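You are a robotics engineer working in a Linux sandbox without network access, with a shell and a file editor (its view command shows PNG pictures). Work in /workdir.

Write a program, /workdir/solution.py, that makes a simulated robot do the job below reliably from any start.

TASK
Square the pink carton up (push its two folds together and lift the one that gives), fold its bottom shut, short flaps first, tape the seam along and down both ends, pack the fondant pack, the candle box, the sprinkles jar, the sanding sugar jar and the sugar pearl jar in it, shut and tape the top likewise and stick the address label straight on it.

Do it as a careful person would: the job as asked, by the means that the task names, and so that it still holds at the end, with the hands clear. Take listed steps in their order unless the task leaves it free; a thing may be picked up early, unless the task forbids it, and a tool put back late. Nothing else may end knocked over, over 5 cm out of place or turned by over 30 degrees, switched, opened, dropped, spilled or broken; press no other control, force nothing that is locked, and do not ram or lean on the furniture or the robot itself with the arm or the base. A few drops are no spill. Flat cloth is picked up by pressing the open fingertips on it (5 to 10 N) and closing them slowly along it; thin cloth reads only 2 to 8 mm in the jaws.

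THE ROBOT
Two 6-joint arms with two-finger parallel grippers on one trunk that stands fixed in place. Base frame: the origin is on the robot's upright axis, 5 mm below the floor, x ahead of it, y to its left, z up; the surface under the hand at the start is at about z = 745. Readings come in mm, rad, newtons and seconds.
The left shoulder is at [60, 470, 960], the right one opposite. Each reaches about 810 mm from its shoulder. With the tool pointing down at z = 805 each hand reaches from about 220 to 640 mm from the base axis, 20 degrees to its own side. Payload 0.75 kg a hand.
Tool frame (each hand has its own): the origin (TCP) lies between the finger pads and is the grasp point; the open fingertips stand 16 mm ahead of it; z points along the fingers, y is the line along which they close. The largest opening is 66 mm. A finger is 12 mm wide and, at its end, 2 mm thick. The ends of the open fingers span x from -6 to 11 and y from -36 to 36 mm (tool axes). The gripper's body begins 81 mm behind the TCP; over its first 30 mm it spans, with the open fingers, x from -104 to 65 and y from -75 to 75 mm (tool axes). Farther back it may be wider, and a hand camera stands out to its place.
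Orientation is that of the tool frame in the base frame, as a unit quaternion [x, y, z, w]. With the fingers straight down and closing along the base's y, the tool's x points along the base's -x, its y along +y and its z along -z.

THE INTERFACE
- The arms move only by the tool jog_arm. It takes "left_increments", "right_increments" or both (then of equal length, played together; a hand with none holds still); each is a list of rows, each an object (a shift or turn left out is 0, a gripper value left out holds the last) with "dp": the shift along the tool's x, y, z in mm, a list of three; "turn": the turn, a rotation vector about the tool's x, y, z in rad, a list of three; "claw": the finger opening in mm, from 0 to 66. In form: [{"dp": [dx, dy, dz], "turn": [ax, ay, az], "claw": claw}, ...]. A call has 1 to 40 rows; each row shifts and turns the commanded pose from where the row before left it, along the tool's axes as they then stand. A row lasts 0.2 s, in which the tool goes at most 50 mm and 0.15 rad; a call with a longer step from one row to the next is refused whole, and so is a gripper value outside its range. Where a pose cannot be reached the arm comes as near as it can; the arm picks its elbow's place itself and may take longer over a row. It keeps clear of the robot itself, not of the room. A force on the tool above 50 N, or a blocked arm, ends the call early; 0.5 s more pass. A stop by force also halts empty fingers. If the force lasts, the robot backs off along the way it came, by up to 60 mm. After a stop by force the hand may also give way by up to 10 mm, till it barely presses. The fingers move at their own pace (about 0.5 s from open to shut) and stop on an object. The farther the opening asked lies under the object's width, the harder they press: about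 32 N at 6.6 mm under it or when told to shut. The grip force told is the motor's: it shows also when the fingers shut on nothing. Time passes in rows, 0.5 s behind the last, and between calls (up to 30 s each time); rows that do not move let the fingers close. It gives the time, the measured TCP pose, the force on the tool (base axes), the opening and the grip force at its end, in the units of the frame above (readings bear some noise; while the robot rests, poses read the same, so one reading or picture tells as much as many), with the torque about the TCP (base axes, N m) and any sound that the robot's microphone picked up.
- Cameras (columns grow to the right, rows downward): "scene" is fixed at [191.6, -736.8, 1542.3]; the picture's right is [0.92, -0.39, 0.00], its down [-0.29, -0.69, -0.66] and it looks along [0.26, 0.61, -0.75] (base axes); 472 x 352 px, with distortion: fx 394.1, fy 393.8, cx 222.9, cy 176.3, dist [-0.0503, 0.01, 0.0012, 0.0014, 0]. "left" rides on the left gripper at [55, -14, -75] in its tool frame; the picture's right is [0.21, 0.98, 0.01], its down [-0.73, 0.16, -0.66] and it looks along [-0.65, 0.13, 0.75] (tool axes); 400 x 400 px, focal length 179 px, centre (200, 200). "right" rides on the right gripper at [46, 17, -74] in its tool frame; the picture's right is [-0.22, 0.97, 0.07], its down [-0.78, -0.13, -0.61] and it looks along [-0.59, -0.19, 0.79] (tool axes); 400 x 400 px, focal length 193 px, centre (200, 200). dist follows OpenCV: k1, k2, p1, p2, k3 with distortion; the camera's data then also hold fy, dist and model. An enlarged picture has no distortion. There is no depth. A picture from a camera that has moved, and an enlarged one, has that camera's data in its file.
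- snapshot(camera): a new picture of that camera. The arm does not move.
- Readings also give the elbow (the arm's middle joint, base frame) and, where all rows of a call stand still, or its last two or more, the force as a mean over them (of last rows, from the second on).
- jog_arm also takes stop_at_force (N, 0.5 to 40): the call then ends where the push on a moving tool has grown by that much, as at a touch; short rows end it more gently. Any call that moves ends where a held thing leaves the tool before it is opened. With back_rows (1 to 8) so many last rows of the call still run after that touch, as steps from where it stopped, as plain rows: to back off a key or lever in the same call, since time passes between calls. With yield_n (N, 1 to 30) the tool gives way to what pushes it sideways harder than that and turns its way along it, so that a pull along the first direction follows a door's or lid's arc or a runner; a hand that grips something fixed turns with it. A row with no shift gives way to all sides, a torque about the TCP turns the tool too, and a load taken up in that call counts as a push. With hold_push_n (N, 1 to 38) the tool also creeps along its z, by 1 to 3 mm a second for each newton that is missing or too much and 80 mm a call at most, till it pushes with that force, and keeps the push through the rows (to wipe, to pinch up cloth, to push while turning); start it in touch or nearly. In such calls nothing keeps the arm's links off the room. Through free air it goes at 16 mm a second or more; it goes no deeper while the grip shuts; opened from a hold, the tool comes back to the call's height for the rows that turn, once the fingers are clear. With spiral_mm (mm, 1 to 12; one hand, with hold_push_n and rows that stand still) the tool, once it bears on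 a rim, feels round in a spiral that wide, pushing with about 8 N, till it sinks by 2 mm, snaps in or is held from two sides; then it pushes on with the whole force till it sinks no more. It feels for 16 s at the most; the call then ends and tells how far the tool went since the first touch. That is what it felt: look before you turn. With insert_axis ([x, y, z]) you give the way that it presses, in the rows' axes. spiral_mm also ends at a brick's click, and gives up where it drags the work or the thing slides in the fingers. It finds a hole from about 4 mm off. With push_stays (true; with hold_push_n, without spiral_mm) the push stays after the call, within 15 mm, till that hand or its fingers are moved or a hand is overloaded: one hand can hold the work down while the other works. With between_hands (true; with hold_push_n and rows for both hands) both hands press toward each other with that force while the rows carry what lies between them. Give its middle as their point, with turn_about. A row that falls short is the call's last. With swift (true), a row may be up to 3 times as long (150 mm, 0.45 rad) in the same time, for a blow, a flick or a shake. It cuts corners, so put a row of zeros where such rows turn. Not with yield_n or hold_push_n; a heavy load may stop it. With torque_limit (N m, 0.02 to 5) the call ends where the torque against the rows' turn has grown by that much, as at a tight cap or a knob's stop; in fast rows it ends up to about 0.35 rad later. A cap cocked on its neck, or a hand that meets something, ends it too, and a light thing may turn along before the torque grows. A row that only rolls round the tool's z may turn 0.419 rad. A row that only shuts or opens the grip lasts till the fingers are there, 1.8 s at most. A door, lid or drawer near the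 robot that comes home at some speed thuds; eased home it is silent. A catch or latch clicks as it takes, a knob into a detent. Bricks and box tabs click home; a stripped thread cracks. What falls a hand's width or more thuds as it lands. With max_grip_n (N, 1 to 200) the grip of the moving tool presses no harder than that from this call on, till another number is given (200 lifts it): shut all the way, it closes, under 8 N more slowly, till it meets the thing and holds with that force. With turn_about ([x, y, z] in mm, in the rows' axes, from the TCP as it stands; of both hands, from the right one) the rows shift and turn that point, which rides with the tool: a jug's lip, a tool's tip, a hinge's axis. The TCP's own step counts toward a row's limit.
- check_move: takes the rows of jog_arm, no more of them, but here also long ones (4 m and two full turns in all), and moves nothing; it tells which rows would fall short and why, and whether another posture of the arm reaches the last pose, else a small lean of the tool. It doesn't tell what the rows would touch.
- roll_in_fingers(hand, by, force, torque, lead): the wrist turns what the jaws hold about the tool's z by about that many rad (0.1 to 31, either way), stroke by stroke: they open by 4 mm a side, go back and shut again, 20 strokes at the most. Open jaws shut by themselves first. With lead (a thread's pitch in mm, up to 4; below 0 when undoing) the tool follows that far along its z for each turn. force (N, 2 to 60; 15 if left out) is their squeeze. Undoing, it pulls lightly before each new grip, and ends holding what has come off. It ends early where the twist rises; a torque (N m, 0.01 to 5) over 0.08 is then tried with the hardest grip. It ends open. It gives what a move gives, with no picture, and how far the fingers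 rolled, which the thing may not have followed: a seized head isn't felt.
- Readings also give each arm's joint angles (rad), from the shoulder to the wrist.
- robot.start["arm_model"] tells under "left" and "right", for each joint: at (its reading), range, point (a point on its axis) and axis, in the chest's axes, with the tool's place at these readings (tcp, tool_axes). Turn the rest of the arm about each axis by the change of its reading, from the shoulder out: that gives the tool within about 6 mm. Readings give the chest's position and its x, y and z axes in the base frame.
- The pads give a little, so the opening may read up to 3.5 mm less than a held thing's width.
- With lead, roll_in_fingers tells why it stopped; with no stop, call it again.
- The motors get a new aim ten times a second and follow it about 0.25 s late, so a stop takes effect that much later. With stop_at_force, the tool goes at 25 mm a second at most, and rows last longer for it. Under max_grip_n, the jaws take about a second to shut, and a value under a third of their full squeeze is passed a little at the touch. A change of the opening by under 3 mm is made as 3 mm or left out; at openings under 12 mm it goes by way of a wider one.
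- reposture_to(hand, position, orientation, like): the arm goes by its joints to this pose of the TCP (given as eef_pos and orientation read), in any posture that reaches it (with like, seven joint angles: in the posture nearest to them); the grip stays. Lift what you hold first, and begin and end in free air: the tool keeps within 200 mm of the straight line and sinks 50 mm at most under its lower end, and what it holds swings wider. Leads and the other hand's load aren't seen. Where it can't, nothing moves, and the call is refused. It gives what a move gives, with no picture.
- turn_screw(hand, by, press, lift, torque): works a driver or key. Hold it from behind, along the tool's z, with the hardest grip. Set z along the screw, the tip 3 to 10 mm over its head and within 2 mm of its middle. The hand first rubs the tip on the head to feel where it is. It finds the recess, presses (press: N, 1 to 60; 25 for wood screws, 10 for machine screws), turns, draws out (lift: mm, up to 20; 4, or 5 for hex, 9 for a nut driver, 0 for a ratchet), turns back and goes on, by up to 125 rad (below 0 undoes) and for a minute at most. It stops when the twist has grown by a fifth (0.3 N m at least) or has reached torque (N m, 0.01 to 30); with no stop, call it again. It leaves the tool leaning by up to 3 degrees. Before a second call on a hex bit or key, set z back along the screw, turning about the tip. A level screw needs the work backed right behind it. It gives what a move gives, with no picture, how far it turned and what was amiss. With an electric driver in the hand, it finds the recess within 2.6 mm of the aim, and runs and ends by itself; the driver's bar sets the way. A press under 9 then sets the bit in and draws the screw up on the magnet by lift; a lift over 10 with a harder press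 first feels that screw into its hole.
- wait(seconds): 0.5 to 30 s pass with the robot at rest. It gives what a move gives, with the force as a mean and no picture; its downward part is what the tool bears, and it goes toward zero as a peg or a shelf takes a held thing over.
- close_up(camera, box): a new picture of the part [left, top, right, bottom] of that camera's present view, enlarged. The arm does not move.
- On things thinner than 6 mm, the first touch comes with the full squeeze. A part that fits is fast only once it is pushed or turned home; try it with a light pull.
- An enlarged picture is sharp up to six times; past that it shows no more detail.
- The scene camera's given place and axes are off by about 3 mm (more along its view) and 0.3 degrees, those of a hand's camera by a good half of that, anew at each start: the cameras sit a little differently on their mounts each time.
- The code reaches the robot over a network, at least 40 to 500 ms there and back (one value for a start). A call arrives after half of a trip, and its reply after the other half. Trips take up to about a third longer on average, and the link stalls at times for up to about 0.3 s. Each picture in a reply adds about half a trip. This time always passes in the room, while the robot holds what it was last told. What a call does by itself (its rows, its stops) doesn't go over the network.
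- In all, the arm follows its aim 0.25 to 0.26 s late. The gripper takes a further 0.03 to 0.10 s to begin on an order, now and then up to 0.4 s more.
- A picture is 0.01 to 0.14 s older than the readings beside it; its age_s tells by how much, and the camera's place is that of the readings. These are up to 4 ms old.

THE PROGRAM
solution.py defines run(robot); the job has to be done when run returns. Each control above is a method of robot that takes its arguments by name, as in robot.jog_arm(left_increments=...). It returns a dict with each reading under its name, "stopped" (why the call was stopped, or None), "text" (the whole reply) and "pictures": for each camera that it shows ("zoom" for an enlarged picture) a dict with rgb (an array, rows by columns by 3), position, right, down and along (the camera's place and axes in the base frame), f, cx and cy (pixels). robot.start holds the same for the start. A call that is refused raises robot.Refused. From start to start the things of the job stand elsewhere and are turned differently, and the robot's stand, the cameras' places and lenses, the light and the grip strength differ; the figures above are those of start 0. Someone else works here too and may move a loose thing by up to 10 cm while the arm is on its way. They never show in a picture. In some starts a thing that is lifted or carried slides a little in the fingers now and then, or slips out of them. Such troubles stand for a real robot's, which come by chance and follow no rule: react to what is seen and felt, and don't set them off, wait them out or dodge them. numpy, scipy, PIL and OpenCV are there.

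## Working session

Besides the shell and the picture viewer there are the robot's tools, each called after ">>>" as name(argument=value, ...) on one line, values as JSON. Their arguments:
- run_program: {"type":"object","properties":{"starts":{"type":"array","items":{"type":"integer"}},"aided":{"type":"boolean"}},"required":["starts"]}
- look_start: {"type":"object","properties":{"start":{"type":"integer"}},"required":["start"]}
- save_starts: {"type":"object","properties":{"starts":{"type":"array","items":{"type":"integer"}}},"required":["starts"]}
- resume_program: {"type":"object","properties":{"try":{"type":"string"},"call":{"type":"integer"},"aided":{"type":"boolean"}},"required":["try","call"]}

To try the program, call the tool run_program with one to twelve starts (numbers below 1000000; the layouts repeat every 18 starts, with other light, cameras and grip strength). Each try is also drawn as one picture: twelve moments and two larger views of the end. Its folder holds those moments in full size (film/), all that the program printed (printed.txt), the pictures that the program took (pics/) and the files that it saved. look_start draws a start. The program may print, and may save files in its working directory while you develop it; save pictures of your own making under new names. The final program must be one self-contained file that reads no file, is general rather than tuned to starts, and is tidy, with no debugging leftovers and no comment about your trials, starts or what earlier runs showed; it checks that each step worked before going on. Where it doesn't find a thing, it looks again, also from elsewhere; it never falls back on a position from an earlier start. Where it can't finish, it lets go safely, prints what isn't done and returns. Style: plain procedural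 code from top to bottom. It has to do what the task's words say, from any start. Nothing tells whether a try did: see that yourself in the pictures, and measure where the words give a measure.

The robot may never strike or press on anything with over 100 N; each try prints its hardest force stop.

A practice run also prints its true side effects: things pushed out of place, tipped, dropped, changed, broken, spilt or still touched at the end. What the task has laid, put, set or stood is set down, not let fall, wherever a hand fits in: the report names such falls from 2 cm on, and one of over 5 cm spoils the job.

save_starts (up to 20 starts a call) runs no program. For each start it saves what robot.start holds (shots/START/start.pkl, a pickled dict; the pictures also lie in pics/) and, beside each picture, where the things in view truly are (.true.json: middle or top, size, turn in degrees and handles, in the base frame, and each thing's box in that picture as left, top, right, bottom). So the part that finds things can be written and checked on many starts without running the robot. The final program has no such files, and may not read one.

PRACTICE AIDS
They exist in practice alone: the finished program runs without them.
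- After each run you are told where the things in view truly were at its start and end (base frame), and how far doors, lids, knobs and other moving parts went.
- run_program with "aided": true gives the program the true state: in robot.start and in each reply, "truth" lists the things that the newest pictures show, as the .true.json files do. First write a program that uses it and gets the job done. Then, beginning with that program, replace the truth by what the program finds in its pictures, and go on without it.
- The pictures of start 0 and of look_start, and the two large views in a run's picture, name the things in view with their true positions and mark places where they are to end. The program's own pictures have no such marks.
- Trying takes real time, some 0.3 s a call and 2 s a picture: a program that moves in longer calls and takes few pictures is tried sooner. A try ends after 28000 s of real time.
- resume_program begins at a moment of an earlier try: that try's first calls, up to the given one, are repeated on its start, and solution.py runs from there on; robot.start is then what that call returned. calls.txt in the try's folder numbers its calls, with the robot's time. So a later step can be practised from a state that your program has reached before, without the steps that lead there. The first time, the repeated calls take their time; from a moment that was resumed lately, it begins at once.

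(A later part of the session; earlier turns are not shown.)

```bash
cd /workdir; cat src/things.py src/carton.py src/run.py
```

```text
# ---------------------------------------------------------------- finding the things on the table

PINK = (0.32, 0.06)     # the carton's tint in a camera without a colour cast
# The colour, shape, usual size and spread of the size of each thing.
KINDS = {"leaflet": ("white", "sheet", (40, 420, 2), (0.01, 0.01, 0.01)),
         "label": ("white", "sheet", (114, 76, 74.5), (0.01, 0.01, 1)), "gun": ("blue", "gun", (128, 20, 43.5), (0.01, 0.01, 0.01)),
         "fondant pack": ("green", "box", (76, 45, 32), (5, 4, 3)), "candle box": ("yellow", "box", (79, 42, 25), (5, 4, 3)),
         "red jar": ("red", "jar", (45, 45, 69), (3, 0.01, 6)), "blue jar": ("blue", "jar", (45, 45, 69), (3, 0.01, 6)),
         "white jar": ("white", "jar", (45, 45, 69), (3, 0.01, 6))}


def closed(mask):
    return cv2.morphologyEx(np.uint8(mask), cv2.MORPH_CLOSE, np.ones((5, 5)))


def hulls(mask):
    filled = mask.copy()
    for patch in cv2.findContours(closed(mask), cv2.RETR_LIST, cv2.CHAIN_APPROX_SIMPLE)[0]:
        cv2.fillConvexPoly(filled, cv2.convexHull(patch), 1)
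    return filled


def coloured(view, colour):
    """Where a picture shows a colour, with the white print on a pack. The carton's pink tells the camera's colour cast."""
    cast = S["pink"][view["camera"]] - PINK
    red, blue = np.moveaxis(view["tint"] - cast, -1, 0)
    wood = S["wood"][view["camera"]] - cast
    masks = {"red": (red > 0.62) & (blue > -0.3), "blue": blue - red > 0.4, "green": (red < -0.1) & (blue < -0.1),
             "yellow": (np.abs(red - 0.1) < 0.18) & (blue < min(wood[1] - 0.22, -0.6)),
             "white": (np.hypot(red, blue) < 0.12) & (view["light"] > 0.8 * S["bright"][view["camera"]])}
    mask, white = np.uint8(masks[colour] & (view["light"] > 55)), closed(masks["white"])
    if colour in ("green", "yellow"):
        count, labels = cv2.connectedComponents(white)
        within = np.bincount(labels.ravel(), hulls(mask).ravel(), count) / np.bincount(labels.ravel())
        mask = hulls(mask | swollen(white & (within[labels] > 0.2), 2 if view["camera"] in HANDS else 1))
    return np.float32(white if colour == "white" else mask)


def not_table(view):
    """Where a picture shows something else than the table, the carton and the robot."""
    plain = likeness(view, S["wood"][view["camera"]], (0.09, 0.15)) + pink(view, 0.05)
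    return np.float32(closed((plain < 0.3) | (coloured(view, "red") + coloured(view, "blue") > 0)))


def papers(view):
    """Where a picture shows the leaflet and the label, unless something stands before them."""
    leaflet = S["things"]["leaflet"]
    face = leaflet["centre"] + vec((0, 1, 1), (0, -1, 1), (0, -1, -1), (0, 1, -1)) * (leaflet["size"] / 2 + 8) @ leaflet["axes"].T
    return swollen(covered(view, np.vstack([[face], thing_faces("sheet", *S["seen"]["label"])])), 2)


def prisms(shape, length, width, height):
    """The parts of a thing that bear its colour: each one's outline from above, its foot and its top."""
    square, circle = vec((1, 1), (-1, 1), (-1, -1), (1, -1)) / 2, 0.51 * np.array([heading(deg)[:2] for deg in range(0, 360, 30)])
    return {"sheet": [(square * (length, width), height - 0.2, height)], "box": [(square * (length, width), 0, height)],
            "jar": [(circle * length, height - 14, height)],
            "lying jar": [(square * (length, width * c), height * (1 - s) / 2, height * (1 + s) / 2) for c, s, _ in map(heading, (15, 45, 75))],
            "gun": [(square * (length, width) + (4, 0), 14.5, height), (circle * 75 + (132, 27), 54, 55)]}[shape]


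def thing_faces(shape, x, y, yaw, *size):
    faces = []
    for ring, foot, top in prisms(shape, *size):
        low, high = np.insert(ring, 2, foot, 1), np.insert(ring, 2, top, 1)
        faces += [(low[i - 1], low[i], high[i], high[i - 1]) for i in range(len(ring))]
        faces += [(high[i], high[i + 1], high[-i - 2], high[-i - 1]) for i in range(len(ring) // 2 - 1)]
    return np.array(faces) @ spin(UP, yaw).T + (x, y, S["table"])


def shape_of(name, size):
    return "lying jar" if "jar" in name and size[0] > size[2] else KINDS[name][1]


def note(name, numbers):
    """Keep a thing's place, turn and size, and the room that it takes. A lying jar's turn points to its lid."""
    shape = shape_of(name, numbers[3:])
    numbers[2] = numbers[2] if shape in ("gun", "lying jar") else wrap(numbers[2], 180)
    numbers[4] = numbers[3] if shape == "jar" else numbers[4]
    S["seen"][name] = numbers
    foot, axes, (length, width, height) = vec(*numbers[:2], S["table"]), spin(UP, numbers[2]), numbers[3:]
    middle, size = {"leaflet": ((50, 0, 130), (10, 420, 297)), "label": ((14, 0, 37.5), (142, 120, 75)),
                    "gun": ((132, 27, 29), (112, 112, 58))}.get(name, ((0, 0, height / 2), (length + 1.5, width + 1.5, height)))
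    S["things"][name] = block(foot + axes @ middle, axes @ spin(vec(0, 1, 0), 26 * (name == "leaflet")), size, shape in ("jar", "gun"))
    S["things"][name]["lying"] = shape == "lying jar"
    if name == "gun":
        S["things"]["handle"] = block(foot + 29 * UP, axes, (122, 22, 30))
        S["things"]["roller"] = block(foot + axes @ (195, -25, 29), axes, (105, 45, 58))


def likeliest(name, views, maps, size, allowed):
    """The likeliest of the allowed places for a thing: how well it fits, its x and y, and its turn."""
    shape = shape_of(name, size)
    grid = plan_grid(S["table"] + (size[2] / 2 if shape == "lying jar" else size[2] - 3))
    hidden = [(blackish(view) | (pink(view) > 0.5) & ("height" in S)) & (name != "label") for view in views]
    plans = np.array([sample(np.where(behind & (shown == 0), np.nan, shown), project(view, grid)) for view, shown, behind in zip(views, maps, hidden)])
    plan, places = np.float32(np.nansum(plans, 0) / np.maximum(np.isfinite(plans).sum(0) + 0.2, min(len(views) / 2, 2.2))), []
    for yaw in range(-90, {"jar": -89, "gun": 270}.get(shape, 90), 10):
        body = np.zeros((101, 101), np.uint8)
        for ring, _, _ in prisms(shape, *size):
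            cv2.fillConvexPoly(body, np.int32(400 + 2 * ring @ spin(UP, yaw)[1::-1, :2].T), 1, shift=3)
        border = swollen(body, 4) & ~swollen(body, 1)
        score = allowed * cv2.filter2D(plan, -1, np.float32(body / body.sum() - border / border.sum()), borderType=cv2.BORDER_CONSTANT)
        places.append((score.max(), *grid.reshape(-1, 3)[score.argmax(), :2], yaw))
    return max(places)


def sides(name):
    """A thing's length, width and height on each of the sides that it may have come to rest on."""
    small, middle, large = np.sort(S["seen"][name][3:])
    return {"jar": [(small, middle, large), (large, middle, small)],
            "box": [(large, middle, small), (large, small, middle)]}.get(KINDS[name][1], [S["seen"][name][3:]])


def seek(name, views, within=140, sizes=None):
    """Look for a thing in the views, so far from where it was last seen. Tells whether it was found."""
    colour, _, usual, spread = KINDS[name]
    grid, allowed, found = plan_grid(S["table"] + 15), S["top"].copy(), []
    if name in S["seen"]:
        usual, spread = S["seen"][name][3:], (0.01, 0.01, 0.01)
        allowed &= np.linalg.norm(grid[..., :2] - S["seen"][name][:2], axis=2) < within
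    if name != "leaflet" and (colour == "white" or sizes):
        allowed &= gaps(grid + 55 * UP, [S["things"]["leaflet"]]) > 25
    allowed &= gaps(grid, obstacles(name) if "jar" in name else S["carton blocks"]) > 5
    for size in sizes or [usual]:
        shape = shape_of(name, size)
        maps = [not_table(view) if shape == "lying jar" else coloured(view, colour) for view in views]
        if name == "white jar" or shape == "lying jar":
            maps = [np.where(papers(view) & (shown > 0), np.nan, shown) for view, shown in zip(views, maps)]
        score, *place = likeliest(name, views, maps, size, allowed)

        def scene(numbers):
            faces = thing_faces(shape, *numbers)
            return [(view, faces) for view in views]

        numbers, doubt, agree = fit(scene, np.r_[place, size], np.r_[8, 8, 0.01 if shape == "jar" else 8, spread], maps, (6, 4, 3, 2))
        inside, around = agreement(views, maps, thing_faces(shape, *numbers))
        seen_log(name, numbers, score, doubt, f'{shape} {inside:.2f} {around:.2f}')
        plain = {"jar": score > 0.42 if sizes else score > 0.52 and around < 0.18, "lying jar": inside - around > 0.4}.get(shape, inside > 0.35)
        if (plain or name not in S["seen"]) and score > 0.12 and doubt[:2].max() < 4 + 9 * (name == "leaflet"):
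            found.append((inside - around + 0.15 * (shape == "jar"), numbers))
    if found:
        note(name, max(found, key=lambda one: one[0])[1])
        if shape_of(name, S["seen"][name][3:]) == "lying jar":
            find_lid(name, views)
    return bool(found)


def find_lid(name, views):
    """Turn what is noted of a lying jar round if its other end shows more of the lid's colour."""
    thing, hue = S["things"][name], {"red": (1, 0), "blue": (0, 1), "white": (-1, 1)}[KINDS[name][0]]
    ends = thing["centre"] + lattice((0.32, 0.46, 4), (-0.2, 0.2, 5), (0.45, 0, 1)) * vec([(1, 1, 1)], [(-1, 1, 1)]) * thing["size"] @ thing["axes"].T
    lid, foot = np.array([np.median(sample(np.where(blackish(view), np.nan, view["tint"] @ hue), project(view, ends)), 1) for view in views]).T
    log('lid', 100 * lid, 100 * foot)
    note(name, S["seen"][name] + (0, 0, 180 * (np.nansum(foot - lid) > 0.02), 0, 0, 0))


def look_for(name, hand):
    """Find a thing anew from where the hand is, or else from elsewhere. Tells whether the hand could stay."""
    views, just_found = [snap(hand), snap("scene")], S.pop("found", None) == name
    if seek(name, views):
        if KINDS[name][1] == "box":
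            seek(name, [enlarged(views[0], S["things"][name]["centre"], 80)], 40)
        return True
    if not just_found:
        search(name)
    return just_found


def search(name):
    """Look all over the table for a thing that has been moved or has fallen."""
    travel(**{hand: aloft(hand, *aimed(hand), 250) for hand in HANDS})
    stand_back()
    for hand in ("right",) if name == "gun" else HANDS:
        views = []
        for x, y in ((300, 330), (420, 200), (260, 40), (380, 60)):
            place = vec(x, SIDE[hand] * y - 170 * (hand == "right"), S["table"])
            travel(**{hand: onto(hand, looking(place + 330 * UP, place + (100, 0, 0), 0))})
            views.append(snap(hand))
        stand_back([hand])
        if seek(name, views + [snap("scene")], 2000, sides(name)):
            S["found"] = name
            return
    raise Failed(f"the {name} is not to be seen")


def find_table(views):
    """Note the table's tint, and which points of the plan lie on the table."""
    grid, plans = plan_grid(S["table"]), []
    S["wood"], S["bright"] = {}, {}
    for camera in S["pink"]:
        own = [view for view in views if view["camera"] == camera]
        seen = np.vstack([sample(np.dstack([view["tint"], view["light"], pink(view)]), project(view, grid[45:110:2, 60:270:2])) for view in own])
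        S["wood"][camera], S["bright"][camera] = np.median(seen[seen[..., 3] < 0.3][:, :2], 0), np.median(seen[seen[..., 3] > 0.7][:, 2])
        plans += [sample(pink(view) + likeness(view, S["wood"][camera], (0.07, 0.12)), project(view, grid)) for view in own]
    bare = np.nansum(plans, 0) / (np.isfinite(plans).sum(0) + 0.5) > 0.45
    count, labels, stats, _ = cv2.connectedComponentsWithStats(swollen(~swollen(~bare, 3), 3).astype(np.uint8))
    top = np.zeros(bare.shape, np.uint8)
    cv2.fillConvexPoly(top, cv2.convexHull(cv2.findNonZero(np.uint8(labels == 1 + stats[1:, 4].argmax()))), 1)
    S["top"] = top > 0
    S["edge"] = grid[S["top"] & (np.abs(grid[..., 1] - WORK_Y) < 30)][:, 0].min()


def on_table(points):
    """How far the points lie inside the table's edge."""
    inside = 4 * cv2.distanceTransform(np.uint8(S["top"]), cv2.DIST_L2, 5)
    return np.nan_to_num(sample(inside, (points[None, :, 1::-1] - plan_grid(0)[0, 0, 1::-1]) / 4)[0])


def survey():
    """Calibrate, and find the things on the table; if one is not found, look round again from higher up."""
    for higher in (0, 15, 30):
        begin(S["robot"], S["reading"])
        views, S["flat"] = calibrate(look_round(higher))
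        for hand in HANDS:
            S["aim"][hand] = S["aim"][hand] + S["offset"][hand]
            S["command"][hand] = S["command"][hand][0] + S["base"][hand], S["command"][hand][1]
        find_table(views)
        S.update({"seen": {}, "things": {}, "carton blocks": []})
        inside, around = agreement(views, [pink(view) for view in views], flat_faces(*S["flat"], S["table"]))
        log('calibration', round(inside, 2), round(around, 2))
        missing = "carton" if inside - around < 0.4 else next((name for name in KINDS if not seek(name, views)), None)
        if not missing:
            return choose_work_place(175)
    raise Failed(f"the {missing} is not to be seen")


# ---------------------------------------------------------------- seeing the carton

FLAPS = ("near", "left", "far", "right")


def tube_faces(folds, corner=90, open_below=True):
    """The carton about its middle: x along the seam, z along the tube; the upper flaps are folded in as given."""
    side = 76.7 * heading(corner)
    corners = [vec(-111.7, 0, 0) - side, vec(-111.7, 0, 0) + side, vec(111.7, 0, 0) + side, vec(111.7, 0, 0) - side]
    faces = [] if open_below else [corners - 49 * UP]
    for i, fold in enumerate(folds):
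        p, q, hinge = corners[i], corners[(i + 1) % 4], (48, 52)[i % 2] * UP
        along = unit(q - p)
        ray, low = 74 * spin(along, fold) @ UP, hinge + (73 if open_below else 1) * UP
        faces += [(p - low, q - low, q + hinge, p + hinge),
                  hinge + np.array([p + 4 * along, q - 4 * along, q - 4 * along + ray, p + 4 * along + ray])]
    return np.array(faces)


def lying_faces(x, y, yaw, corner):
    """The carton lying on a long wall, whose middle is at x, y."""
    faces = tube_faces((0, 0, 0, 0), corner) + 78.2 * heading(corner)
    return faces @ np.array([heading(yaw), UP, heading(yaw + 90)]) + (x, y, S["table"])


def standing_faces(x, y, yaw, corner, *folds):
    return tube_faces(folds, corner, S["height"] > 150) @ spin(UP, yaw).T + (x, y, S["table"] + S["height"] - 50.5)


def match_carton(shape, first, spread):
    """Fit shape(numbers) to the pink in new pictures. Gives the numbers, and whether they fit well."""
    views, first, spread = [snap(camera) for camera in HANDS + ("scene",)], np.array(first, float), np.array(spread, float)
    maps = [pink(view, 0.05) for view in views]
    gains = [np.nan_to_num(shown - 0.4) / (covered(view, shape(*first)).sum() + 3000) for view, shown in zip(views, maps)]

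    def overlap(numbers):
        faces = shape(*numbers)
        return sum(gain[covered(view, faces) > 0].sum() for view, gain in zip(views, gains))

    def scene(numbers):
        faces = shape(*numbers)
        return [(view, faces) for view in views]

    nudges = np.pad(lattice((-1, 1, 3), (-1, 1, 3), (-0.6, 0.6, 3)), ((0, 0), (0, len(first) - 3)))
    for steps in ((20, 12, 8, 5), (80, 50, 35, 20, 20, 12, 12, 8, 5)):
        numbers = first
        for step in steps:
            numbers = max(numbers + step * nudges, key=overlap)
        for fold in np.eye(len(first))[4:]:
            numbers = numbers + fold * max(range(-130, 91, 10), key=lambda by: overlap(numbers + by * fold) - abs(by) / 8000 - (abs(numbers @ fold + by) > 95))
        numbers, doubt, agree = fit(scene, numbers, spread, maps, (8, 6, 4, 3, 2))
        inside, around = agreement(views, maps, shape(*numbers))
        carton_log(shape, numbers, views, inside, around, agree)
        if inside > 0.45 and around < 0.1:
            return numbers, True
    return numbers, False


def stand_back(hands=HANDS):
    """Take the hands up and aside, to where their cameras see the work place."""
    places = {"left": vec(330, 290 if S["carton blocks"] else 130, 290), "right": vec(260, -380, 300)}
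    travel(**{hand: onto(hand, looking(places[hand] + S["table"] * UP, S["work"] + vec(0, -30, 60), 0)) for hand in hands})


def see_flat_carton():
    S["flat"], found = match_carton(lambda *numbers: flat_faces(*numbers, S["table"]), S["flat"], (12, 12, 5))
    if not found:
        raise Failed("the flat carton is not to be seen")


def carton_box():
    """The middle between the upper hinges of the standing carton, the way along its seam and the way to the left."""
    x, y, yaw = S["standing"][:3]
    return vec(x, y, S["table"] + S["height"]), heading(yaw), heading(yaw + 90)


def locate_carton():
    S["standing"], found = match_carton(standing_faces, np.r_[S["standing"][:3], 90, S["folds"]], (12, 12, 5, 3, 5, 5, 5, 5))
    if not found:
        raise Failed("the carton does not stand as it should")
    return carton_box()


def see_carton():
    top = carton_box()[0]
    travel(right=onto("right", looking(top + (-90, -60, 225), top, 0)))
    return locate_carton()


# ---------------------------------------------------------------- the job

def retreat():
    """Ease off, set down what is held where it was taken from, and draw both hands back."""
    name, holder, p, R = S["held"] or (None,) * 4
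    for hand in HANDS:
        take_stock(hand)
        restate(hand)
    for hand in HANDS:
        here, axes = aimed(hand)
        claw = None if hand == holder else min(opening(hand) + 30, 66)
        back = here + 10 * UP - (0 if hand == holder else 20) * axes[:, 2]
        try:
            move(**{hand: [way(claw=claw), way(back), aloft(hand, back, axes, 280 + 150 * (hand == holder and name == "gun"))]}, speed=80)
        except Failed:
            restate(hand)
    stand_back([hand for hand in HANDS if hand != holder])
    if S.pop("gun fell", False):
        recover_gun()
    elif name == "gun":
        return_gun()
    elif name:
        put(holder, name, [p], R, 240)
    stand_back()


def attempt(step, tries):
    """Do a step, anew after a mishap."""
    for left in reversed(range(tries)):
        try:
            return step()
        except Exception as why:
            log('RETRY', step.__name__, repr(why)[:200], where(why)); peek(vec(400, -165, 800), 330)
            if "work" in S:
                retreat()
            if not left:
                raise


# Each step, and how often it may be tried.
STEPS = (("finding the things", survey, 1), ("squaring the carton up", open_carton, 3), ("standing it on end", stand_on_end, 3),
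         ("folding its bottom", shut_end, 4), ("taping its bottom", tape_end, 1), ("turning it over", turn_over, 1),
         ("opening its top", open_top, 3), ("packing the goods", pack, 3), ("folding its top", shut_end, 4),
         ("taping its top", tape_end, 1), ("sticking the label on", stick_label, 1))


def run(robot):
    S.update(robot=robot, reading=robot.start)
    for i, (_, step, tries) in enumerate(STEPS):
        try:
            attempt(step, tries)
        except Exception as why:
            print(f"Stopped: {why}. Not done: {', '.join(name for name, _, _ in STEPS[i:])}.")
            return
    print("The carton is packed, taped and labelled.")
```

```bash
cd /workdir; cat src/goods.py src/flip.py src/label.py
```

```text
# ---------------------------------------------------------------- the goods

GRIP_FORCE = {"fondant pack": 9, "candle box": 6, "red jar": 15, "blue jar": 15, "white jar": 15}
STRAIGHT = [(0, 0)]                                                 # how far a grip leans about the tool's x and y
TILTS = [(0, tilt) for tilt in (0, -20, 20, -35, 35, -45, 45)]
LEANS = lattice((-15, 15, 3), (-20, 20, 3))
PLACES = {"fondant pack": (0, -8), "candle box": (0, -8), "red jar": (64, -34), "blue jar": (64, 36), "white jar": (-64, 0)}
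SPARE_PLACES = [(-64, -34), (-64, 36), (64, 36), (64, -34)]


def carton_blocks(box, folds):
    """The carton's body and its upper flaps, which are folded in by the angles given."""
    C, a, m = box
    height = C[2] - S["table"]
    blocks = [block(C - height / 2 * UP, np.column_stack([a, m, UP]), (226, 156, height))]
    for flap, angle in folds.items():
        out, side, hinge, length = flap_hinge(box, flap)
        ray = spin(np.cross(out, UP), angle) @ UP
        blocks.append(block(hinge + 37.5 * ray, np.column_stack([side, ray, np.cross(side, ray)]), (length, 75, 12)))
    return blocks


def grip_point(thing):
    if thing["lying"]:
        return thing["centre"] + 14 * thing["axes"][:, 0] + 4 * UP
    return thing["centre"] + (thing["size"][2] / 2 - (5 if thing["round"] else 1)) * UP


def claw_for(thing):
    return min(thing["size"][1] + (18 if "walls" in thing else 30), 66)


def rights(thing, R):
    """Whether a lying jar can be stood up with this grip."""
    return thing["lying"] and R[:, 2] @ thing["axes"][:, 0] < -0.5


def best_grip(hand, thing, others, tilts):
    """The clearest way for a hand to take a thing from above, as its merit and the tool's axes."""
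    p, grips, others = grip_point(thing), [(-1000, None)], thing.get("walls", others)
    tilts = LEANS if "walls" in thing and tilts is TILTS else tilts
    for yaw in range(0, 360, 15) if thing["round"] else (0, 22, -22, 180, 202, 158):
        for lean, tilt in tilts:
            R = aim(-UP, x=spin(UP, yaw) @ thing["axes"][:, 0]) @ rotmat(np.radians((lean, tilt, 0)))
            if reaches(hand, way(p - 80 * R[:, 2], R), way(p, R), way(p + 60 * UP, R)):
                room = gaps(np.vstack([hand_points(p - back * R[:, 2], R, claw_for(thing)) for back in (0, 30, 60)]), others).min()
                grips.append((min(room, 25) - 0.15 * abs(tilt) - 0.3 * abs(lean) - 0.2 * max(stretch(hand, p, R) - 570, 0)
                              - abs(posture(hand, way(p, R))[5]) - 12 * (yaw % 15 > 0) + 20 * (room > 3 and rights(thing, R)), R))
    if tilts is TILTS and not thing["round"] and max(merit for merit, _ in grips) < 0:
        grips.append(best_grip(hand, thing, others, LEANS))
    return max(grips, key=lambda grip: grip[0])


def aloft(hand, p, R, height):
    """A way point above p, drawn in toward the shoulder as far as the arm needs."""
    p, inward = vec(p[0], p[1], max(p[2], S["table"] + height)), unit(vec(60 - p[0], 470 * SIDE[hand] - p[1], 0))
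    while stretch(hand, p, R) > 585:
        p = p + 5 * inward
    return way(p, R)


def holds(hand, thing):
    return abs(opening(hand) - thing["size"][1]) < 11


def pick(hand, name, tilts):
    """Look at a thing from close above, take it and lift it. Gives the tool's axes, or None if that did not work."""
    thing = S["things"][name]
    p, R = grip_point(thing), best_grip(hand, thing, obstacles(name), tilts)[1]
    if R is None:
        raise Failed(f"the {name} is out of reach")
    over = way(p - 80 * R[:, 2], R, 66)
    travel(**{hand: [aloft(hand, *aimed(hand), 210), onto(hand, dict(aloft(hand, over["p"], R, 210), claw=66), over), over]})
    if "walls" not in thing and not look_for(name, hand):
        return None
    turned = 0 if thing["round"] else wrap(bearing(S["things"][name]["axes"][:, 0]) - bearing(thing["axes"][:, 0]), 180)
    thing, R = S["things"][name], spin(UP, turned) @ R
    if np.linalg.norm(grip_point(thing) - p) > 12 or abs(turned) > 10:
        return None
    p = grip_point(thing)
    travel(**{hand: way(p - 40 * R[:, 2], R, claw_for(thing))})
    move(**{hand: [way(p), way()]}, speed=90)
    move(**{hand: [way(claw=0)] + [way()] * 4}, max_grip_n=GRIP_FORCE[name])
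    rep('grip ' + name, hand)
    if holds(hand, thing):
        move(**{hand: way(p + 50 * UP)}, speed=120)
    if holds(hand, thing):
        note(name, S["seen"][name] + (0, 0, wrap(bearing(R[:, 1]) + 90 - S["seen"][name][2], 180), 0, 0, 0))
        S["held"] = name, hand, p, R
        return R
    let_go(hand, 66)
    search(name)
    return None


def let_go(hand, claw, strip=0):
    """Open the hand and draw it back; first it goes `strip` deeper, which frees what clings to a finger."""
    (p, R), S["held"] = aimed(hand), None
    move(**{hand: [way(claw=claw), way(), way(), way(p - strip * UP), way(), way(p), way(p - 50 * R[:, 2]), aloft(hand, p - 50 * R[:, 2], R, 210)]},
         speed=120, max_grip_n=200)


def put(hand, name, places, R, height):
    """Carry a thing to the first of the places where it goes all the way down. Gives that place, or None if it slipped out."""
    thing = S["things"][name]
    for p in places:
        above = way(p + 60 * UP, R)
        travel(**{hand: aloft(hand, *aimed(hand), height)})
        if holds(hand, thing):
            travel(**{hand: [onto(hand, aloft(hand, p, R, height), above), above]})
        if holds(hand, thing):
            press_on(hand, [way(p), way()], speed=60)
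        rep('put', hand)
        arrived = holds(hand, thing)
        if not arrived or pose(hand)[0][2] < p[2] + 12:
            let_go(hand, min(max(opening(hand), thing["size"][1]) + 10, 66), 18 if thing["round"] else 9)
            return p if arrived else None
    raise Failed(f"the {name} does not go down into its place")


def ease(name):
    """How well each hand can take a thing where it stands."""
    return {hand: best_grip(hand, S["things"][name], obstacles(name), TILTS)[0] for hand in HANDS}


def shift(name, spots):
    """Take a thing to the best of the spots: each is a place on the table, its merit and the turns allowed there.

    A lying jar is stood up on the way, or else laid down with its lid toward the arm."""
    grips = ease(name)
    hand, other = HANDS if grips["left"] > min(grips["right"], 0) else HANDS[::-1]
    stand_back([other])
    R = pick(hand, name, TILTS)
    if R is not None:
        thing, others, ways = S["things"][name], obstacles(name), []
        tip, size = np.eye(3), S["seen"][name][3:]
        if rights(thing, R):
            tip, size = spin(thing["axes"][:, 1], -90), size[::-1]
        R, grip = tip @ R, tip @ (grip_point(thing) - thing["centre"]) + UP
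        body = lattice((-0.5, 0.5, 4), (-0.5, 0.5, 3), (-0.3, 0.5, 3)) * size @ thing["axes"].T
        for spot, merit, yaws in sorted(spots, key=lambda spot: -spot[1]) + [(thing["centre"], -200, [S["seen"][name][2], *range(0, 360, 30)])]:
            if ways and merit + 24 < max(w[0] for w in ways):
                break
            centre = vec(spot[0], spot[1], S["table"] + size[2] / 2)
            if shape_of(name, size) == "lying jar":
                yaws = bearing(vec(60, 470 * SIDE[hand], 0) - centre) + vec(0, -45, 45)
            for yaw in yaws:
                Q = spin(UP, yaw - S["seen"][name][2])
                p = centre + Q @ grip
                if reaches(hand, way(p - 50 * Q @ R[:, 2], Q @ R), way(p + 50 * UP, Q @ R), way(p, Q @ R)):
                    room = gaps(np.vstack([centre + body @ Q.T] + [hand_points(p + up * UP, Q @ R, 60) for up in (0, 40)]), others).min()
                    ways.append((min(room, 25, 8 * room - 21) + merit - abs(posture(hand, way(p, Q @ R))[5]), p, yaw, Q))
        if not ways:
            raise Failed(f"there is no place to set the {name} down")
        merit, p, yaw, Q = max(ways, key=lambda w: w[0])
        log('shift', name, hand, round(merit), p)
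        spare = [w[1] for w in ways if w[2] == yaw and w[0] > merit - 25 and np.linalg.norm(w[1] - p) > 70]
        p = put(hand, name, [p] + spare[:1] + [vec(*thing["centre"][:2], p[2])], Q @ R, size[2] + (175 if "height" in S else 95))
        if p is None:
            search(name)
        else:
            note(name, np.r_[(p - Q @ grip)[:2], yaw, size])
    stand_back([hand])


def free_spots(name, zones):
    """Spots on the left of the table, the better the farther they lie from the zones."""
    half, height = S["things"][name]["size"][[0, 2]] * (0.5, 1)
    places = lattice((200, 640, 19), (0, 440, 19), (S["table"] + 20, 0, 1))
    places = places[(on_table(places) > half + 10) & (gaps(np.array([places, places + (height - 20) * UP]), obstacles(name)).min(0) > half + 8)]
    merits = (0.2 * np.minimum(gaps(places, zones + [handover_zone()]), 70) - 60 * (gaps(places, zones) < half + 8)
              - 0.02 * np.linalg.norm(places[:, :2] - (330, 200), axis=1))
    return [(place, merit, range(0, 360, 30)) for place, merit in zip(places, merits)]


def clear(zones, but=None, least=-np.inf):
    """Take the goods that stand in the zones to the side, the easiest first, as far as they are easier than `least`."""
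    for _ in range(10):
        names = [name for name in GRIP_FORCE if name in S["things"] and name != but and gaps(footprint(S["things"][name]), zones).min() < 0]
        merit, name = max(((max(ease(name).values()), name) for name in names), default=(least, None))
        if merit <= least:
            return
        shift(name, free_spots(name, zones))
    raise Failed("no room could be made on the table")


def handover_zone():
    """Where the left hand sets the goods down for the right one."""
    return block(S["work"] + (-75, 185, 0), spin(UP, -15), (120, 100, 200))


def hand_over(name):
    """Bring a thing to where the right hand can take it from straight above."""
    thing, zones = S["things"][name], [handover_zone()]
    clear(zones, name)
    for margin in ((40, 110, 200), (120, 140, 200)):
        merit = max(ease(name).values())
        if merit < 3 and "walls" not in thing:
            clear(zones + [dict(thing, size=thing["size"] + margin)], name, merit)
    places = zones[0]["centre"] + lattice((-40, 40, 5), (-30, 15, 4), (thing["size"][2] / 2, 0, 1)) @ zones[0]["axes"].T
    yaws = S["yaw"] + 90 + np.arange(0, 360, 30 if thing["round"] else 180)
    merits = [best_grip("right", dict(thing, centre=place, axes=spin(UP, yaws[0])), obstacles(name), STRAIGHT)[0] for place in places]
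    shift(name, [(place, 2 * min(merit, 18) + 0.3 * min(inside, 90), yaws) for place, merit, inside in zip(places, merits, on_table(places))
                 if inside > 28 and stretch("right", place + thing["size"][2] / 2 * UP, aim(-UP, x=heading(0))) < 584] + free_spots(name, [thing]))


def not_pink(view):
    return closed(likeness(view, S["pink"][view["camera"]] + (0.05, 0), (0.17, 0.08)) < 0.3)


def packed_goods():
    """The room that the goods in the carton take."""
    C, a, m = carton_box()
    axes = np.column_stack([a, m, UP])
    return [block(C + axes @ place, axes, size[[1, 0, 2]], "jar" in name) for name, (place, size) in S["packed"].items()]


def search_carton(name):
    """Look into the carton from four sides for a thing that has fallen in. Tells whether it was found."""
    C, a, m = set_carton(12, 60)
    axes, jar, votes = np.column_stack([a, m, UP]), "jar" in name, []
    cells = np.stack(np.meshgrid(np.arange(-94, -5, 4), np.arange(-108, 109, 3), np.arange(-72, 73, 3), indexing="ij"), -1)[..., [1, 2, 0]]
    grid = C + cells @ axes.T
    for s, t in ((-60, -50), (-60, 50), (25, 28), (80, -35)):
        travel(right=onto("right", looking(C + axes @ (s, t, 75), C + axes @ (max(s, -25), 0, -70), 0)))
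        view = snap("right")
        packs = coloured(view, "green") + coloured(view, "yellow") > 0
        shown = np.where((view["light"] < 80) | packs & jar, np.nan, not_pink(view) if jar else coloured(view, KINDS[name][0]))
        eye = (view["eye"] - C) @ axes
        at_rim = cells + (eye - cells) * cells[..., 2:] / (cells[..., 2:] - eye[2])
        votes.append(np.where((np.abs(at_rim[..., :2]) < (108, 73)).all(-1), [sample(shown, project(view, level)) for level in grid], np.nan))
    stand_back(["right"])
    filled = np.nansum(votes, 0) > np.maximum(np.isfinite(votes).sum(0) - 0.5, 1.5)
    filled &= gaps(grid, [dict(good, size=good["size"] + (12, 12, 200)) for good in packed_goods() if jar]) > 0
    cuts = []
    for level, points in zip(filled, grid):
        count, labels = cv2.connectedComponents(np.uint8(swollen(~swollen(closed(level) == 0, 2), 2)))
        cuts.append(max([points[labels == k] for k in range(1, count + 1)], key=len))
    cut = [cut for cut in cuts if len(cut) >= 0.8 * max(map(len, cuts))][-1]
    log(f"[{S['robot'].n}] inside?", name, list(map(len, cuts)))
    if len(cut) < 70:
        return False
    spreads, ways = np.linalg.eigh(np.cov(cut[:, :2].T))
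    size = min(sides(name), key=lambda size: abs(np.log(size[0] / size[1] * np.sqrt(spreads[0] / spreads[1]))))
    note(name, np.r_[cut.mean(0)[:2], bearing(ways[:, 1]), size])
    thing = S["things"][name]
    thing["centre"][2] = max(cut[0, 2] - size[2] / 2, thing["centre"][2] + 4)
    thing["walls"] = packed_goods() + [block(C + axes @ (*middle, -50), axes, (300, 300, 100)) for middle in ((260, 0), (-260, 0), (0, 225), (0, -225))]
    inside_log(name, thing)
    return True


def stands_at(p):
    """Whether something shows in the carton at this place."""
    see_carton()
    view = snap("right")
    return sample(not_pink(view), project(view, p + lattice((-15, 15, 7), (-15, 15, 7), (0, 0, 1))[None])).mean() > 0.3


def pack_one(name):
    for _ in range(12):
        box = C, a, m = set_carton(18, 60)
        S["carton blocks"] = carton_blocks(box, dict(zip(FLAPS, S["standing"][4:])))
        stand_back(["left"])
        if S["things"][name]["lying"]:
            shift(name, free_spots(name, []))
        elif best_grip("right", S["things"][name], obstacles(name), STRAIGHT)[0] < 6:
            hand_over(name)
        elif pick("right", name, STRAIGHT) is not None:
            thing = S["things"][name]
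            height = grip_point(thing)[2] + 8 + (name == "candle box") * S["seen"]["fondant pack"][5]
            places = [vec(*(C + s * a + t * m)[:2], height) for s, t in [PLACES[name]] + SPARE_PLACES * thing["round"]]
            p = put("right", name, places, aim(-UP, x=-m), thing["size"][2] + 180)
            if p is not None and stands_at(p):
                S["packed"][name] = np.array([a, m, UP]) @ (p + thing["centre"] - grip_point(thing) - C), thing["size"]
                return
            if np.linalg.norm((aimed("right")[0] - C)[:2]) > 130 or not search_carton(name):
                search(name)
    raise Failed(f"the {name} could not be packed")


def pack():
    S.setdefault("packed", {})
    for name in [name for name in GRIP_FORCE if name in S["things"]]:
        pack_one(name)
        del S["things"][name]
        mark(name.split()[0])
    S["carton blocks"] = []
    stand_back()


def turn_over():
    """Clamp the carton between the fingertips of both hands, lift it, turn it end over end and set it down."""
    C, seam, _ = see_carton()
    choose_work_place(103)

    def clamp(hand, turned, height, tilt, gap=0, press=10):
        place, yaw = (C, bearing(seam)) if tilt > 0 else (S["work"], S["yaw"])
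        a, m = heading(yaw), heading(yaw + 90)
        inward = -SIDE[hand] * m
        if hand == "left":
            R = spin(m, turned - 20) @ aim(slant(inward, 45 * tilt), x=-a) @ spin(UP, turned / 15)
        else:
            R = spin(m, turned - 36) @ aim(inward, x=UP) @ spin(vec(0, 1, 0), -pitch * tilt)
        middle = vec(*place[:2], S["table"] + height)
        return way(middle - (78 + gap) * inward - TIP * R[:, 2], R, 0 if hand == "left" else 66, press * inward)

    steps = [(0, 106, 1, 40, 0), (0, 106, 1, 0, 0), (0, 106, 1)] + [(turned, 200, 0) for turned in range(0, 181, 30)] + [(180, 110, -1), (180, 66, -1)]
    for pitch in (13, 19, 25, 31):
        ways = {hand: [clamp(hand, *step) for step in steps] for hand in HANDS}
        if min(gaps(hand_points(w["p"], w["R"], 66), obstacles()).min() for w in ways["right"][:3]) > 6:
            break
    travel(**{hand: [onto(hand, clamp(hand, 0, 190, 1, 70, 0), *ways[hand]), ways[hand][0]] for hand in HANDS})
    for i, j in ((1, 4), (4, 10), (10, 12)):
        move(**{hand: ways[hand][i:j] for hand in HANDS}, speed=80, turn=0.1); rep(); peek(C, 280)
    move(**{hand: [clamp(hand, 180, 70, -1, 0, 0), clamp(hand, 180, 90, -1, 40, 0), raised(clamp(hand, 165, 90, -1, 50, 0), 120)] for hand in HANDS})
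    stand_back()
    S.update(height=103, standing=np.r_[S["work"][:2], S["yaw"]], folds=np.zeros(4))
    see_carton()
    if S["standing"][4:].max() > 45:
        raise Failed("the carton's open end is not up")


# ---------------------------------------------------------------- the label

def feeder_is_bare():
    view, feeder = snap("left"), S["things"]["label"]
    top = feeder["centre"] + lattice((-20, 35, 8), (-30, 30, 8), (37, 0, 1)) @ feeder["axes"].T
    log('feeder', np.nansum(sample(coloured(view, "white"), project(view, top[None]))))
    return np.nansum(sample(coloured(view, "white"), project(view, top[None]))) < 0.4 * len(top)


def take_label():
    """Pinch the label's free end and draw it off the feeder. Gives how far it is turned in the fingers."""
    def ways_at(skew, pitch):
        x, y, yaw = S["seen"]["label"][:3]
        e, R = heading(yaw), aim(slant(heading(yaw - skew), pitch), x=heading(yaw - skew + 90))
        p = vec(x, y, S["table"] + 74.5) - 42 * e - TIP * R[:, 2]
        return [way(p - back * e + up * UP, R, claw) for back, up, claw in
                ((40, 70, 60), (40, 0, 30), (0, 0, 30), (0, 0, 0), (0, 0, 0), (30, 5, 0), (100, 35, 0), (100, 140, 0))]

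    def merit(angles):
        ways = ways_at(*angles)
        room = min(gaps(hand_points(w["p"], w["R"], 30), carton_blocks(S["box"], {}) + [PLATFORM]).min() for w in ways)
        return 1000 * reaches("left", *ways) + 5 * min(room, 12) - abs(angles[0]) - 2 * angles[1]

    for _ in range(5):
        before, (skew, pitch) = S["seen"]["label"], max(lattice((0, 40, 5), (20, 30, 3)), key=merit)
        log('label', skew, pitch)
        travel(left=onto("left", *ways_at(skew, pitch)))
        if look_for("label", "left") and np.abs(S["seen"]["label"] - before).max() < 12:
            ways = ways_at(skew, pitch)
            travel(left=ways[1])
            move(left=ways[2:], speed=45, max_grip_n=200)
            if feeder_is_bare():
                return skew
    raise Failed("the label could not be taken")


def stick_label():
    C, a, m = S["box"] = see_carton()
    skew = take_label()
    R = spin(UP, -skew) @ aim(slant(a, 25), x=m)
    for aside in (0, 10, 18, 25):
        middle = C + aside * m + 3 * UP
        lay = [way(middle + s * a + h * UP - TIP * R[:, 2], R) for s, h in ((-22, 85), (-22, 63), (-26, 48), (-37, 23), (-42, 6))]
        if reaches("left", *lay, most=597):
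            break
    log('label', skew, aside)

    def dab(s, R, claw, press):
        point = way(middle + s * a - TIP * R[:, 2], R, claw, -press * UP)
        return [raised(point, 16), raised(point, 0), point, point, raised(point, 0), raised(point, 16)]

    travel(left=[onto("left", *lay), lay[1]])
    move(left=lay[2:], speed=40); peek(C, 150)
    tack = dab(35, aim(0.3 * m - UP, x=m), 0, 8)
    travel(right=[onto("right", raised(tack[0], 50), *tack), tack[0]])
    move(right=tack[1:4], speed=40)
    move(left=[way(claw=10), way(), raised(lay[-1], 7 * UP - 34 * a)], speed=40); peek(C, 150)
    move(right=tack[4:] + [raised(tack[-1], 20)], left=[way(), way(), raised(lay[-1], 90 * UP - 34 * a + 150 * m)])
    dabs = [point for s in (45, 22, 0, -22, -45) for point in dab(s, aim(-UP, x=-a), 44, 10)]
    travel(right=onto("right", raised(dabs[0], 10), *dabs))
    move(right=dabs + [raised(dabs[-1], 80)], speed=50)
    stand_back(); peek(C, 150)
    check_label()
    stand_back()


def check_label():
    C, a, m = see_carton()
    view = enlarged(snap("right"), C, 140)
    top = C + lattice((-108, 108, 217), (-74, 74, 149), (1, 0, 1)).reshape(149, 217, 3) @ np.array([a, m, UP])
    white = ~swollen(~(sample(closed(likeness(view, S["pink"]["right"] - PINK, (0.15, 0.22)) > 0.5), project(view, top)) > 0.5), 1)
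    patches = cv2.findContours(closed(white), cv2.RETR_EXTERNAL, cv2.CHAIN_APPROX_SIMPLE)[0]
    middle, size, turn = cv2.minAreaRect(max(patches, key=cv2.contourArea)) if patches else (0, (0, 0), 0)
    log('label at', np.round(middle) - (108, 74), np.round(size), wrap(turn, 90))
    if min(size) < 60 or abs(wrap(turn, 90)) > 6:
        raise Failed("the label does not sit straight on the carton")
```

```bash
cd /workdir; cat src/flaps.py
```

```text
# ---------------------------------------------------------------- the flaps

def flap_hinge(box, flap):
    """The way out of the carton at an upper flap, the way along its hinge, the hinge's middle and its length."""
    C, a, m = box
    return {"near": (-a, m, C - 111.5 * a - 3.5 * UP, 146), "far": (a, m, C + 111.5 * a - 3.5 * UP, 146),
            "left": (m, a, C + 76.5 * m, 220), "right": (-m, a, C - 76.5 * m, 220)}[flap]


def on_flap(box, flap, angle, radius, R, along=0.0, face=1, press=0.0, claw=0, finger=0):
    """A way point with the fingertips on a flap that is folded in by `angle`, on its outer (1) or inner (-1) face.

    `along` is the place along the hinge, ahead or to the left; `finger` picks one fingertip of an open hand."""
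    out, side, hinge, _ = flap_hinge(box, flap)
    s, c = np.sin(np.radians(angle)), np.cos(np.radians(angle))
    normal = face * (c * out + s * UP)
    tip = hinge + along * side + radius * (c * UP - s * out) + 3 * normal
    return way(tip - R @ vec(0, finger * (claw / 2 + 1), TIP), R, claw, -press * normal)


def raised(point, by):
    return dict(point, p=point["p"] + (by * UP if np.isscalar(by) else by), push=None)


def pushing(point, push):
    return dict(point, push=np.r_[push, 0, 0, 0])


def slant(direction, pitch):
    return unit(direction) * np.cos(np.radians(pitch)) - UP * np.sin(np.radians(pitch))


def hooked(direction):
    """Tool axes that slant down in that direction with one finger above the other, so that its pad faces downward."""
    return aim(slant(direction, 48), x=np.cross(UP, direction))


def set_carton(within=9, aside=0):
    """Draw the standing carton by its right flap to the work place, or so far to the right of it."""
    goal = S["work"] - (0, aside, 0)
    for attempt in range(6):
        box = C, a, m = see_carton()
        shift_by, turn_by = (goal - C) * (1, 1, 0), wrap(S["yaw"] - bearing(a))
        if max(np.linalg.norm(shift_by), 2.6 * abs(turn_by)) < within + 1.5 * attempt:
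            return box
        fold, swing = min(S["standing"][7], 0), []
        p = C - 76.5 * m + 55 * spin(a, -fold) @ UP
        for t in np.linspace(0, 1, 6):
            Q = spin(UP, turn_by * t)
            swing.append(way(C + shift_by * t + Q @ (p - C), Q @ spin(a, -fold) @ aim((0.3 * (Q @ a)[0] + fold / 80) * a - UP, x=-a)))
        before, after = [raised(point, -65 * point["R"][:, 2]) for point in (swing[0], swing[-1])]
        travel(right=onto("right", dict(before, claw=60), *swing))
        move(right=[swing[0], way(claw=0), way()] + swing + [way(), way(claw=40), way(), after], speed=80, turn=0.08)
        stand_back(["right"])
        S["standing"][:3] = *goal[:2], S["yaw"]
    raise Failed("the carton could not be set in its place")


def splay(flap):
    """Bend an upper flap outward with one hand, while the other one holds the carton by a short flap."""
    box = C, a, m = carton_box()
    hand, other = HANDS if flap in ("left", "near") else HANDS[::-1]
    held, most = "far" if flap == "near" else "near", 100 if flap in HANDS else 85
    out, _, _, length = flap_hinge(box, flap)
    R = {"left": aim(0.4 * a - m - UP, x=-UP), "right": aim(0.6 * m - UP, x=-UP)}
    arc = [on_flap(box, flap, angle, radius, R[hand], -50 * (flap in HANDS), -1, press) for angle, radius, press in
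           ((25, 70, 0), (10, 55, 0), (-0.3 * most, 48, 2), (-0.6 * most, 48, 3), (-0.8 * most, 48, 4), (-most, 48, 5), (-0.5 * most, 52, 0))]
    angle = S["standing"][4 + FLAPS.index(held)]
    if angle > -15:
        grip = on_flap(box, held, angle, 48, aim(-0.8 * SIDE[other] * m - UP, x=-SIDE[other] * m), 15 * SIDE[other], 0, 0, 40)
        off = raised(grip, -70 * grip["R"][:, 2])
    else:
        grip, off = on_flap(box, held, angle, 14, R[other], face=-1), on_flap(box, held, 15, 70, R[other])
    travel(**{hand: [onto(hand, raised(arc[0], 45), *arc), arc[0]], other: [onto(other, raised(off, 30), grip), off]})
    move(**{other: [grip, way(claw=0), way()]}, speed=80)
    move(**{hand: arc[1:-1], other: [pushing(way(), -press * out * length / 220) for press in (3.5, 3.5, 2.5, 1.5)]}, speed=70)
    rep(); peek(C, 240)
    move(**{hand: [arc[-1], raised(arc[-1], 70)], other: [way(), way(claw=off["claw"]), off, raised(off, 30)]}, speed=100)
    S["folds"][FLAPS.index(flap)] = -0.5 * most
    stand_back()


def open_top():
    """Bend all four upper flaps outward till they stay clear of the gripper."""
    for _ in range(10):
        set_carton()
        upright = [flap for flap in ("left", "right", "near", "far") if S["standing"][4 + FLAPS.index(flap)] > -30]
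        if not upright:
            return
        splay(upright[0])
    raise Failed("the top flaps do not stay open")


def erect():
    """Set the carton in its place, and stand the long flaps up if they lean outward."""
    for beyond in (10, 22, 34, None):
        box = C, a, m = set_carton(9 if S["height"] > 150 else 14)
        if beyond is None or (S["standing"][[5, 7]] > (-13, -24)).all():
            return box
        arcs = {hand: [on_flap(box, hand, angle, radius, aim(-SIDE[hand] * m - 0.45 * UP, x=-UP), press=press, claw=50) for angle, radius, press in
                       ((-75, 100, 0), (-55, 55, 1), (-25, 55, 3), (beyond, 55, 4), (-40, 60, 0))] for hand in HANDS}
        travel(**{hand: [onto(hand, raised(arc[0], 90), *arc), arc[0]] for hand, arc in arcs.items()})
        move(**{hand: arc[1:] + [raised(arc[-1], 130)] for hand, arc in arcs.items()}, speed=70)
        S["folds"][[1, 3]] = -12
        stand_back()


def fold_far_flap():
    """Hold the carton by its near flap, draw the far one in, and take that end's edge between the right fingers."""
    box = C, a, m = S["box"] = erect()
    start, R = min(S["standing"][4], S["standing"][6], 0) - 5, aim(-0.8 * m - UP, x=-m)
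    gather = ((start - 20, 65 - start / 2, 0), (start, 58, 0.5), (0, 55, 1))
    hold = [on_flap(box, "near", angle, radius, R, 15, 1, press, 50, 1) for angle, radius, press in gather] + [on_flap(box, "near", 3, 55, R, 15)]
    pull = [on_flap(box, "far", angle, radius, aim(np.interp(angle, (-40, 75), (0.5, 0)) * m - UP, x=m), -8, 1, press, 50, 1)
            for angle, radius, press in gather + ((25, 58, 2), (50, 58, 3), (80, 54, 4), (110, 50, 4))]
    travel(left=[onto("left", raised(hold[0], 50), *hold), hold[0]], right=[onto("right", raised(pull[0], 50), *pull), pull[0]])
    move(left=hold[1:] + [way()] * 3, right=pull[1:3], speed=60)
    move(left=[pushing(hold[-1], press * a) for press in (2, 2.5, 1.5, 0)], right=pull[3:], speed=60)
    tips(); peek(C, 240)
    move(right=[raised(pull[-1], 80), astride(12, 66, 56), astride(14, 0, 56)], speed=80)
    if S["height"] > 150:
        move(right=[astride(16, -30, 60, 4), astride(8, -30, 19, 4)] + [astride(8, -30, 19, 4)] * 10, speed=60)
        tips(); peek(C, 240)
        move(right=[astride(16, -26, 48), astride(20, -16, 48, 1)], speed=40)      # nearly level, the flap keeps the carton square
    else:
        move(right=[astride(16, -20, 60, 12), astride(20, -20, 48, 12)], speed=60)
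    tips(); peek(C, 240); mark('far')
    travel(left=[way(claw=40), way(), way(hold[-1]["p"] - 60 * R[:, 2])])


def astride(inside, height, claw, press=0):
    """A way point with one of the right fingers outside the far wall and the other over the far flap."""
    C, a, m = S["box"]
    return way(C + (111.5 - inside) * a + (height + TIP - 3.5) * UP, aim(-UP, x=m), claw, -press * UP)


def fork(angle, radius, along, ahead, down, roll=0, claw=66):
    """A way point with one of the left fingers on the near flap and the other one outside the left flap."""
    C, a, _ = S["box"]
    line = slant(a, np.interp(C[0] + S["height"], (450, 490), (34, 24)))      # steeper where the arms' platform is near
    R = spin(line, roll) @ aim(line, x=-UP)
    return pushing(on_flap(S["box"], "near", angle, radius, R, along, claw=claw, finger=-1), ahead * a - down * UP)


def rolled_fork():
    """Way points that fold the left flap halfway with the outer finger, so that it keeps the far flap down."""
    return [fork(95, 47, along, 0, 10, roll, claw) for along, roll, claw in ((22, 0, 66), (30, 15, 66), (30, 50, 66), (30, 75, 56), (30, 85, 50))]


def fold_near_flap():
    """Push the near flap in. The far one cannot be creased far in over the goods, so there it is held down."""
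    aside = np.clip(38 - S["standing"][5], 30, 54)
    push = [fork(*step) for step in ((-25, 65, aside, 0, 0), (0, 62, aside, 2, 0), (25, 62, aside - 3, 3.5, 1),
                                     (50, 62, aside / 2 + 11, 3.5, 2), (75, 56, 25, 2, 4), (94, 48, 23, 1, 12))]
    travel(left=[onto("left", raised(push[0], 60), *push), push[0]])
    move(left=push[1:], speed=60)
    if S["height"] < 150:
        press_on("left", rolled_fork(), speed=40)
        move(left=pushing(way(), -10 * UP))
    else:
        move(left=fork(94, 48, 15, 1, 14), speed=40)
    tips(); peek(S["box"][0], 240); mark('fork')
    move(right=[astride(16, -20, 60), astride(16, 10, 60), astride(16, 90, 60)], speed=80)


def fold_right_flap():
    """Fold the right flap over the short ones, and draw the left hand out as it comes down.

    The upper finger ends on the flap and the lower one at the wall, where it keeps the carton from sliding."""
    box = C, a, m = S["box"]
    arc = [on_flap(box, "right", angle, radius, hooked(m), -62, 1, press, 66, 1) for angle, radius, press in
           ((-35, 62, 0), (0, 53, 2), (25, 48, 4), (50, 42, 5), (65, 39, 6), (75, 39, 8), (90, 42, 12))]
    travel(right=[onto("right", raised(arc[0], 70), *arc), arc[0]])
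    if S["height"] < 150:
        move(right=arc[1:-2], speed=60)
        rep(); peek(C, 240); mark('right')
        move(left=rolled_fork()[::-1], speed=40)
    else:
        move(right=arc[1:-2], left=[pushing(way(), -back * m - 14 * UP) for back in (2, 3.5, 4, 3)], speed=60)      # the empty carton slides easily
    rep(); peek(C, 240)
    p = aimed("left")[0]
    move(left=[way(p + 3 * UP - 15 * a, claw=66), way(p - 50 * a + 10 * UP), way(p - 75 * a + 28 * UP)], right=arc[-2:], speed=60)
    travel(left=way(aimed("left")[0] + 60 * UP + 40 * m))
    S["folds"] = vec(90, 0, 90, 90)
    mark('out')


def fold_left_flap():
    box = C, a, m = locate_carton()
    if S["standing"][[4, 6]].min() < 55:
        raise Failed("the short flaps did not stay under the long ones")
    start = S["standing"][5]
    fold = [on_flap(box, "left", angle, 58, hooked(spin(UP, -40) @ a), -80, 1, press) for angle, press in
            zip(np.r_[start - 35, np.linspace(start, 90, 5)], (0, 1, 3, 4, 5, 8))]
    travel(left=[onto("left", raised(fold[0], 70), *fold), fold[0]])
    move(left=fold[1:], speed=60)
    rep('crease')


def hold_seam(beyond):
    """Set the left finger so far beyond the seam that its pad holds both long flaps; the right hand holds them meanwhile."""
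    S["folds"] = vec(90, 90, 90, 50)
    box = C, a, m = see_carton()
    both = [on_flap(box, "right", angle, 46, aim(-UP, x=-a), 10, 1, press, 66, -1) for angle, press in ((15, 0), (45, 2), (70, 5), (90, 14))]
    travel(right=[onto("right", raised(both[0], 70), *both), both[0]])
    move(right=both[1:], speed=60)
    S["folds"][:] = 90
    box = C, a, m = locate_carton()
    hold = on_flap(box, "left", 90, 76.5 + beyond, hooked(spin(UP, -40) @ a), -88, 1, 12, 66, 1)
    travel(left=[way(), way(aimed("left")[0] + 35 * UP - 5 * a), raised(hold, 60 * UP - 14 * a), raised(hold, 20 * UP - 10 * a)], speed=80)
    travel(left=raised(hold, 10), speed=40)
    move(left=[raised(hold, 0), hold, hold], speed=40)
    rep('hold'); peek(C, 240)
    travel(right=[way(), raised(both[-1], 100)])


def shut_end():
    """Fold the upper flaps, the short ones first, and leave the left hand on the left one."""
    fold_far_flap()
    fold_near_flap()
    fold_right_flap()
    fold_left_flap()
    travel(right=[way()] + [way(aimed("right")[0] + up * UP - back * S["box"][2]) for up, back in ((30, 30), (90, 120))])


def hold_shut():
    """Get both long flaps under the left finger."""
    beyond = 7
    for _ in range(4):
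        hold_seam(beyond)
        see_carton()
        left, right = S["standing"][[5, 7]]
        if min(left, right) > 70:
            return stand_back(["right"])
        beyond += 4 * np.sign(left - right)
        lift_left_hand()
        S["folds"] = vec(90, 50, 90, 50)
        fold_left_flap()
    raise Failed("the long flaps could not be held shut")


def lift_left_hand():
    p, (_, a, m) = aimed("left")[0], carton_box()
    travel(left=[way(), way(p + 25 * UP - 25 * a), way(p + 110 * UP - 40 * a + 60 * m)])
```

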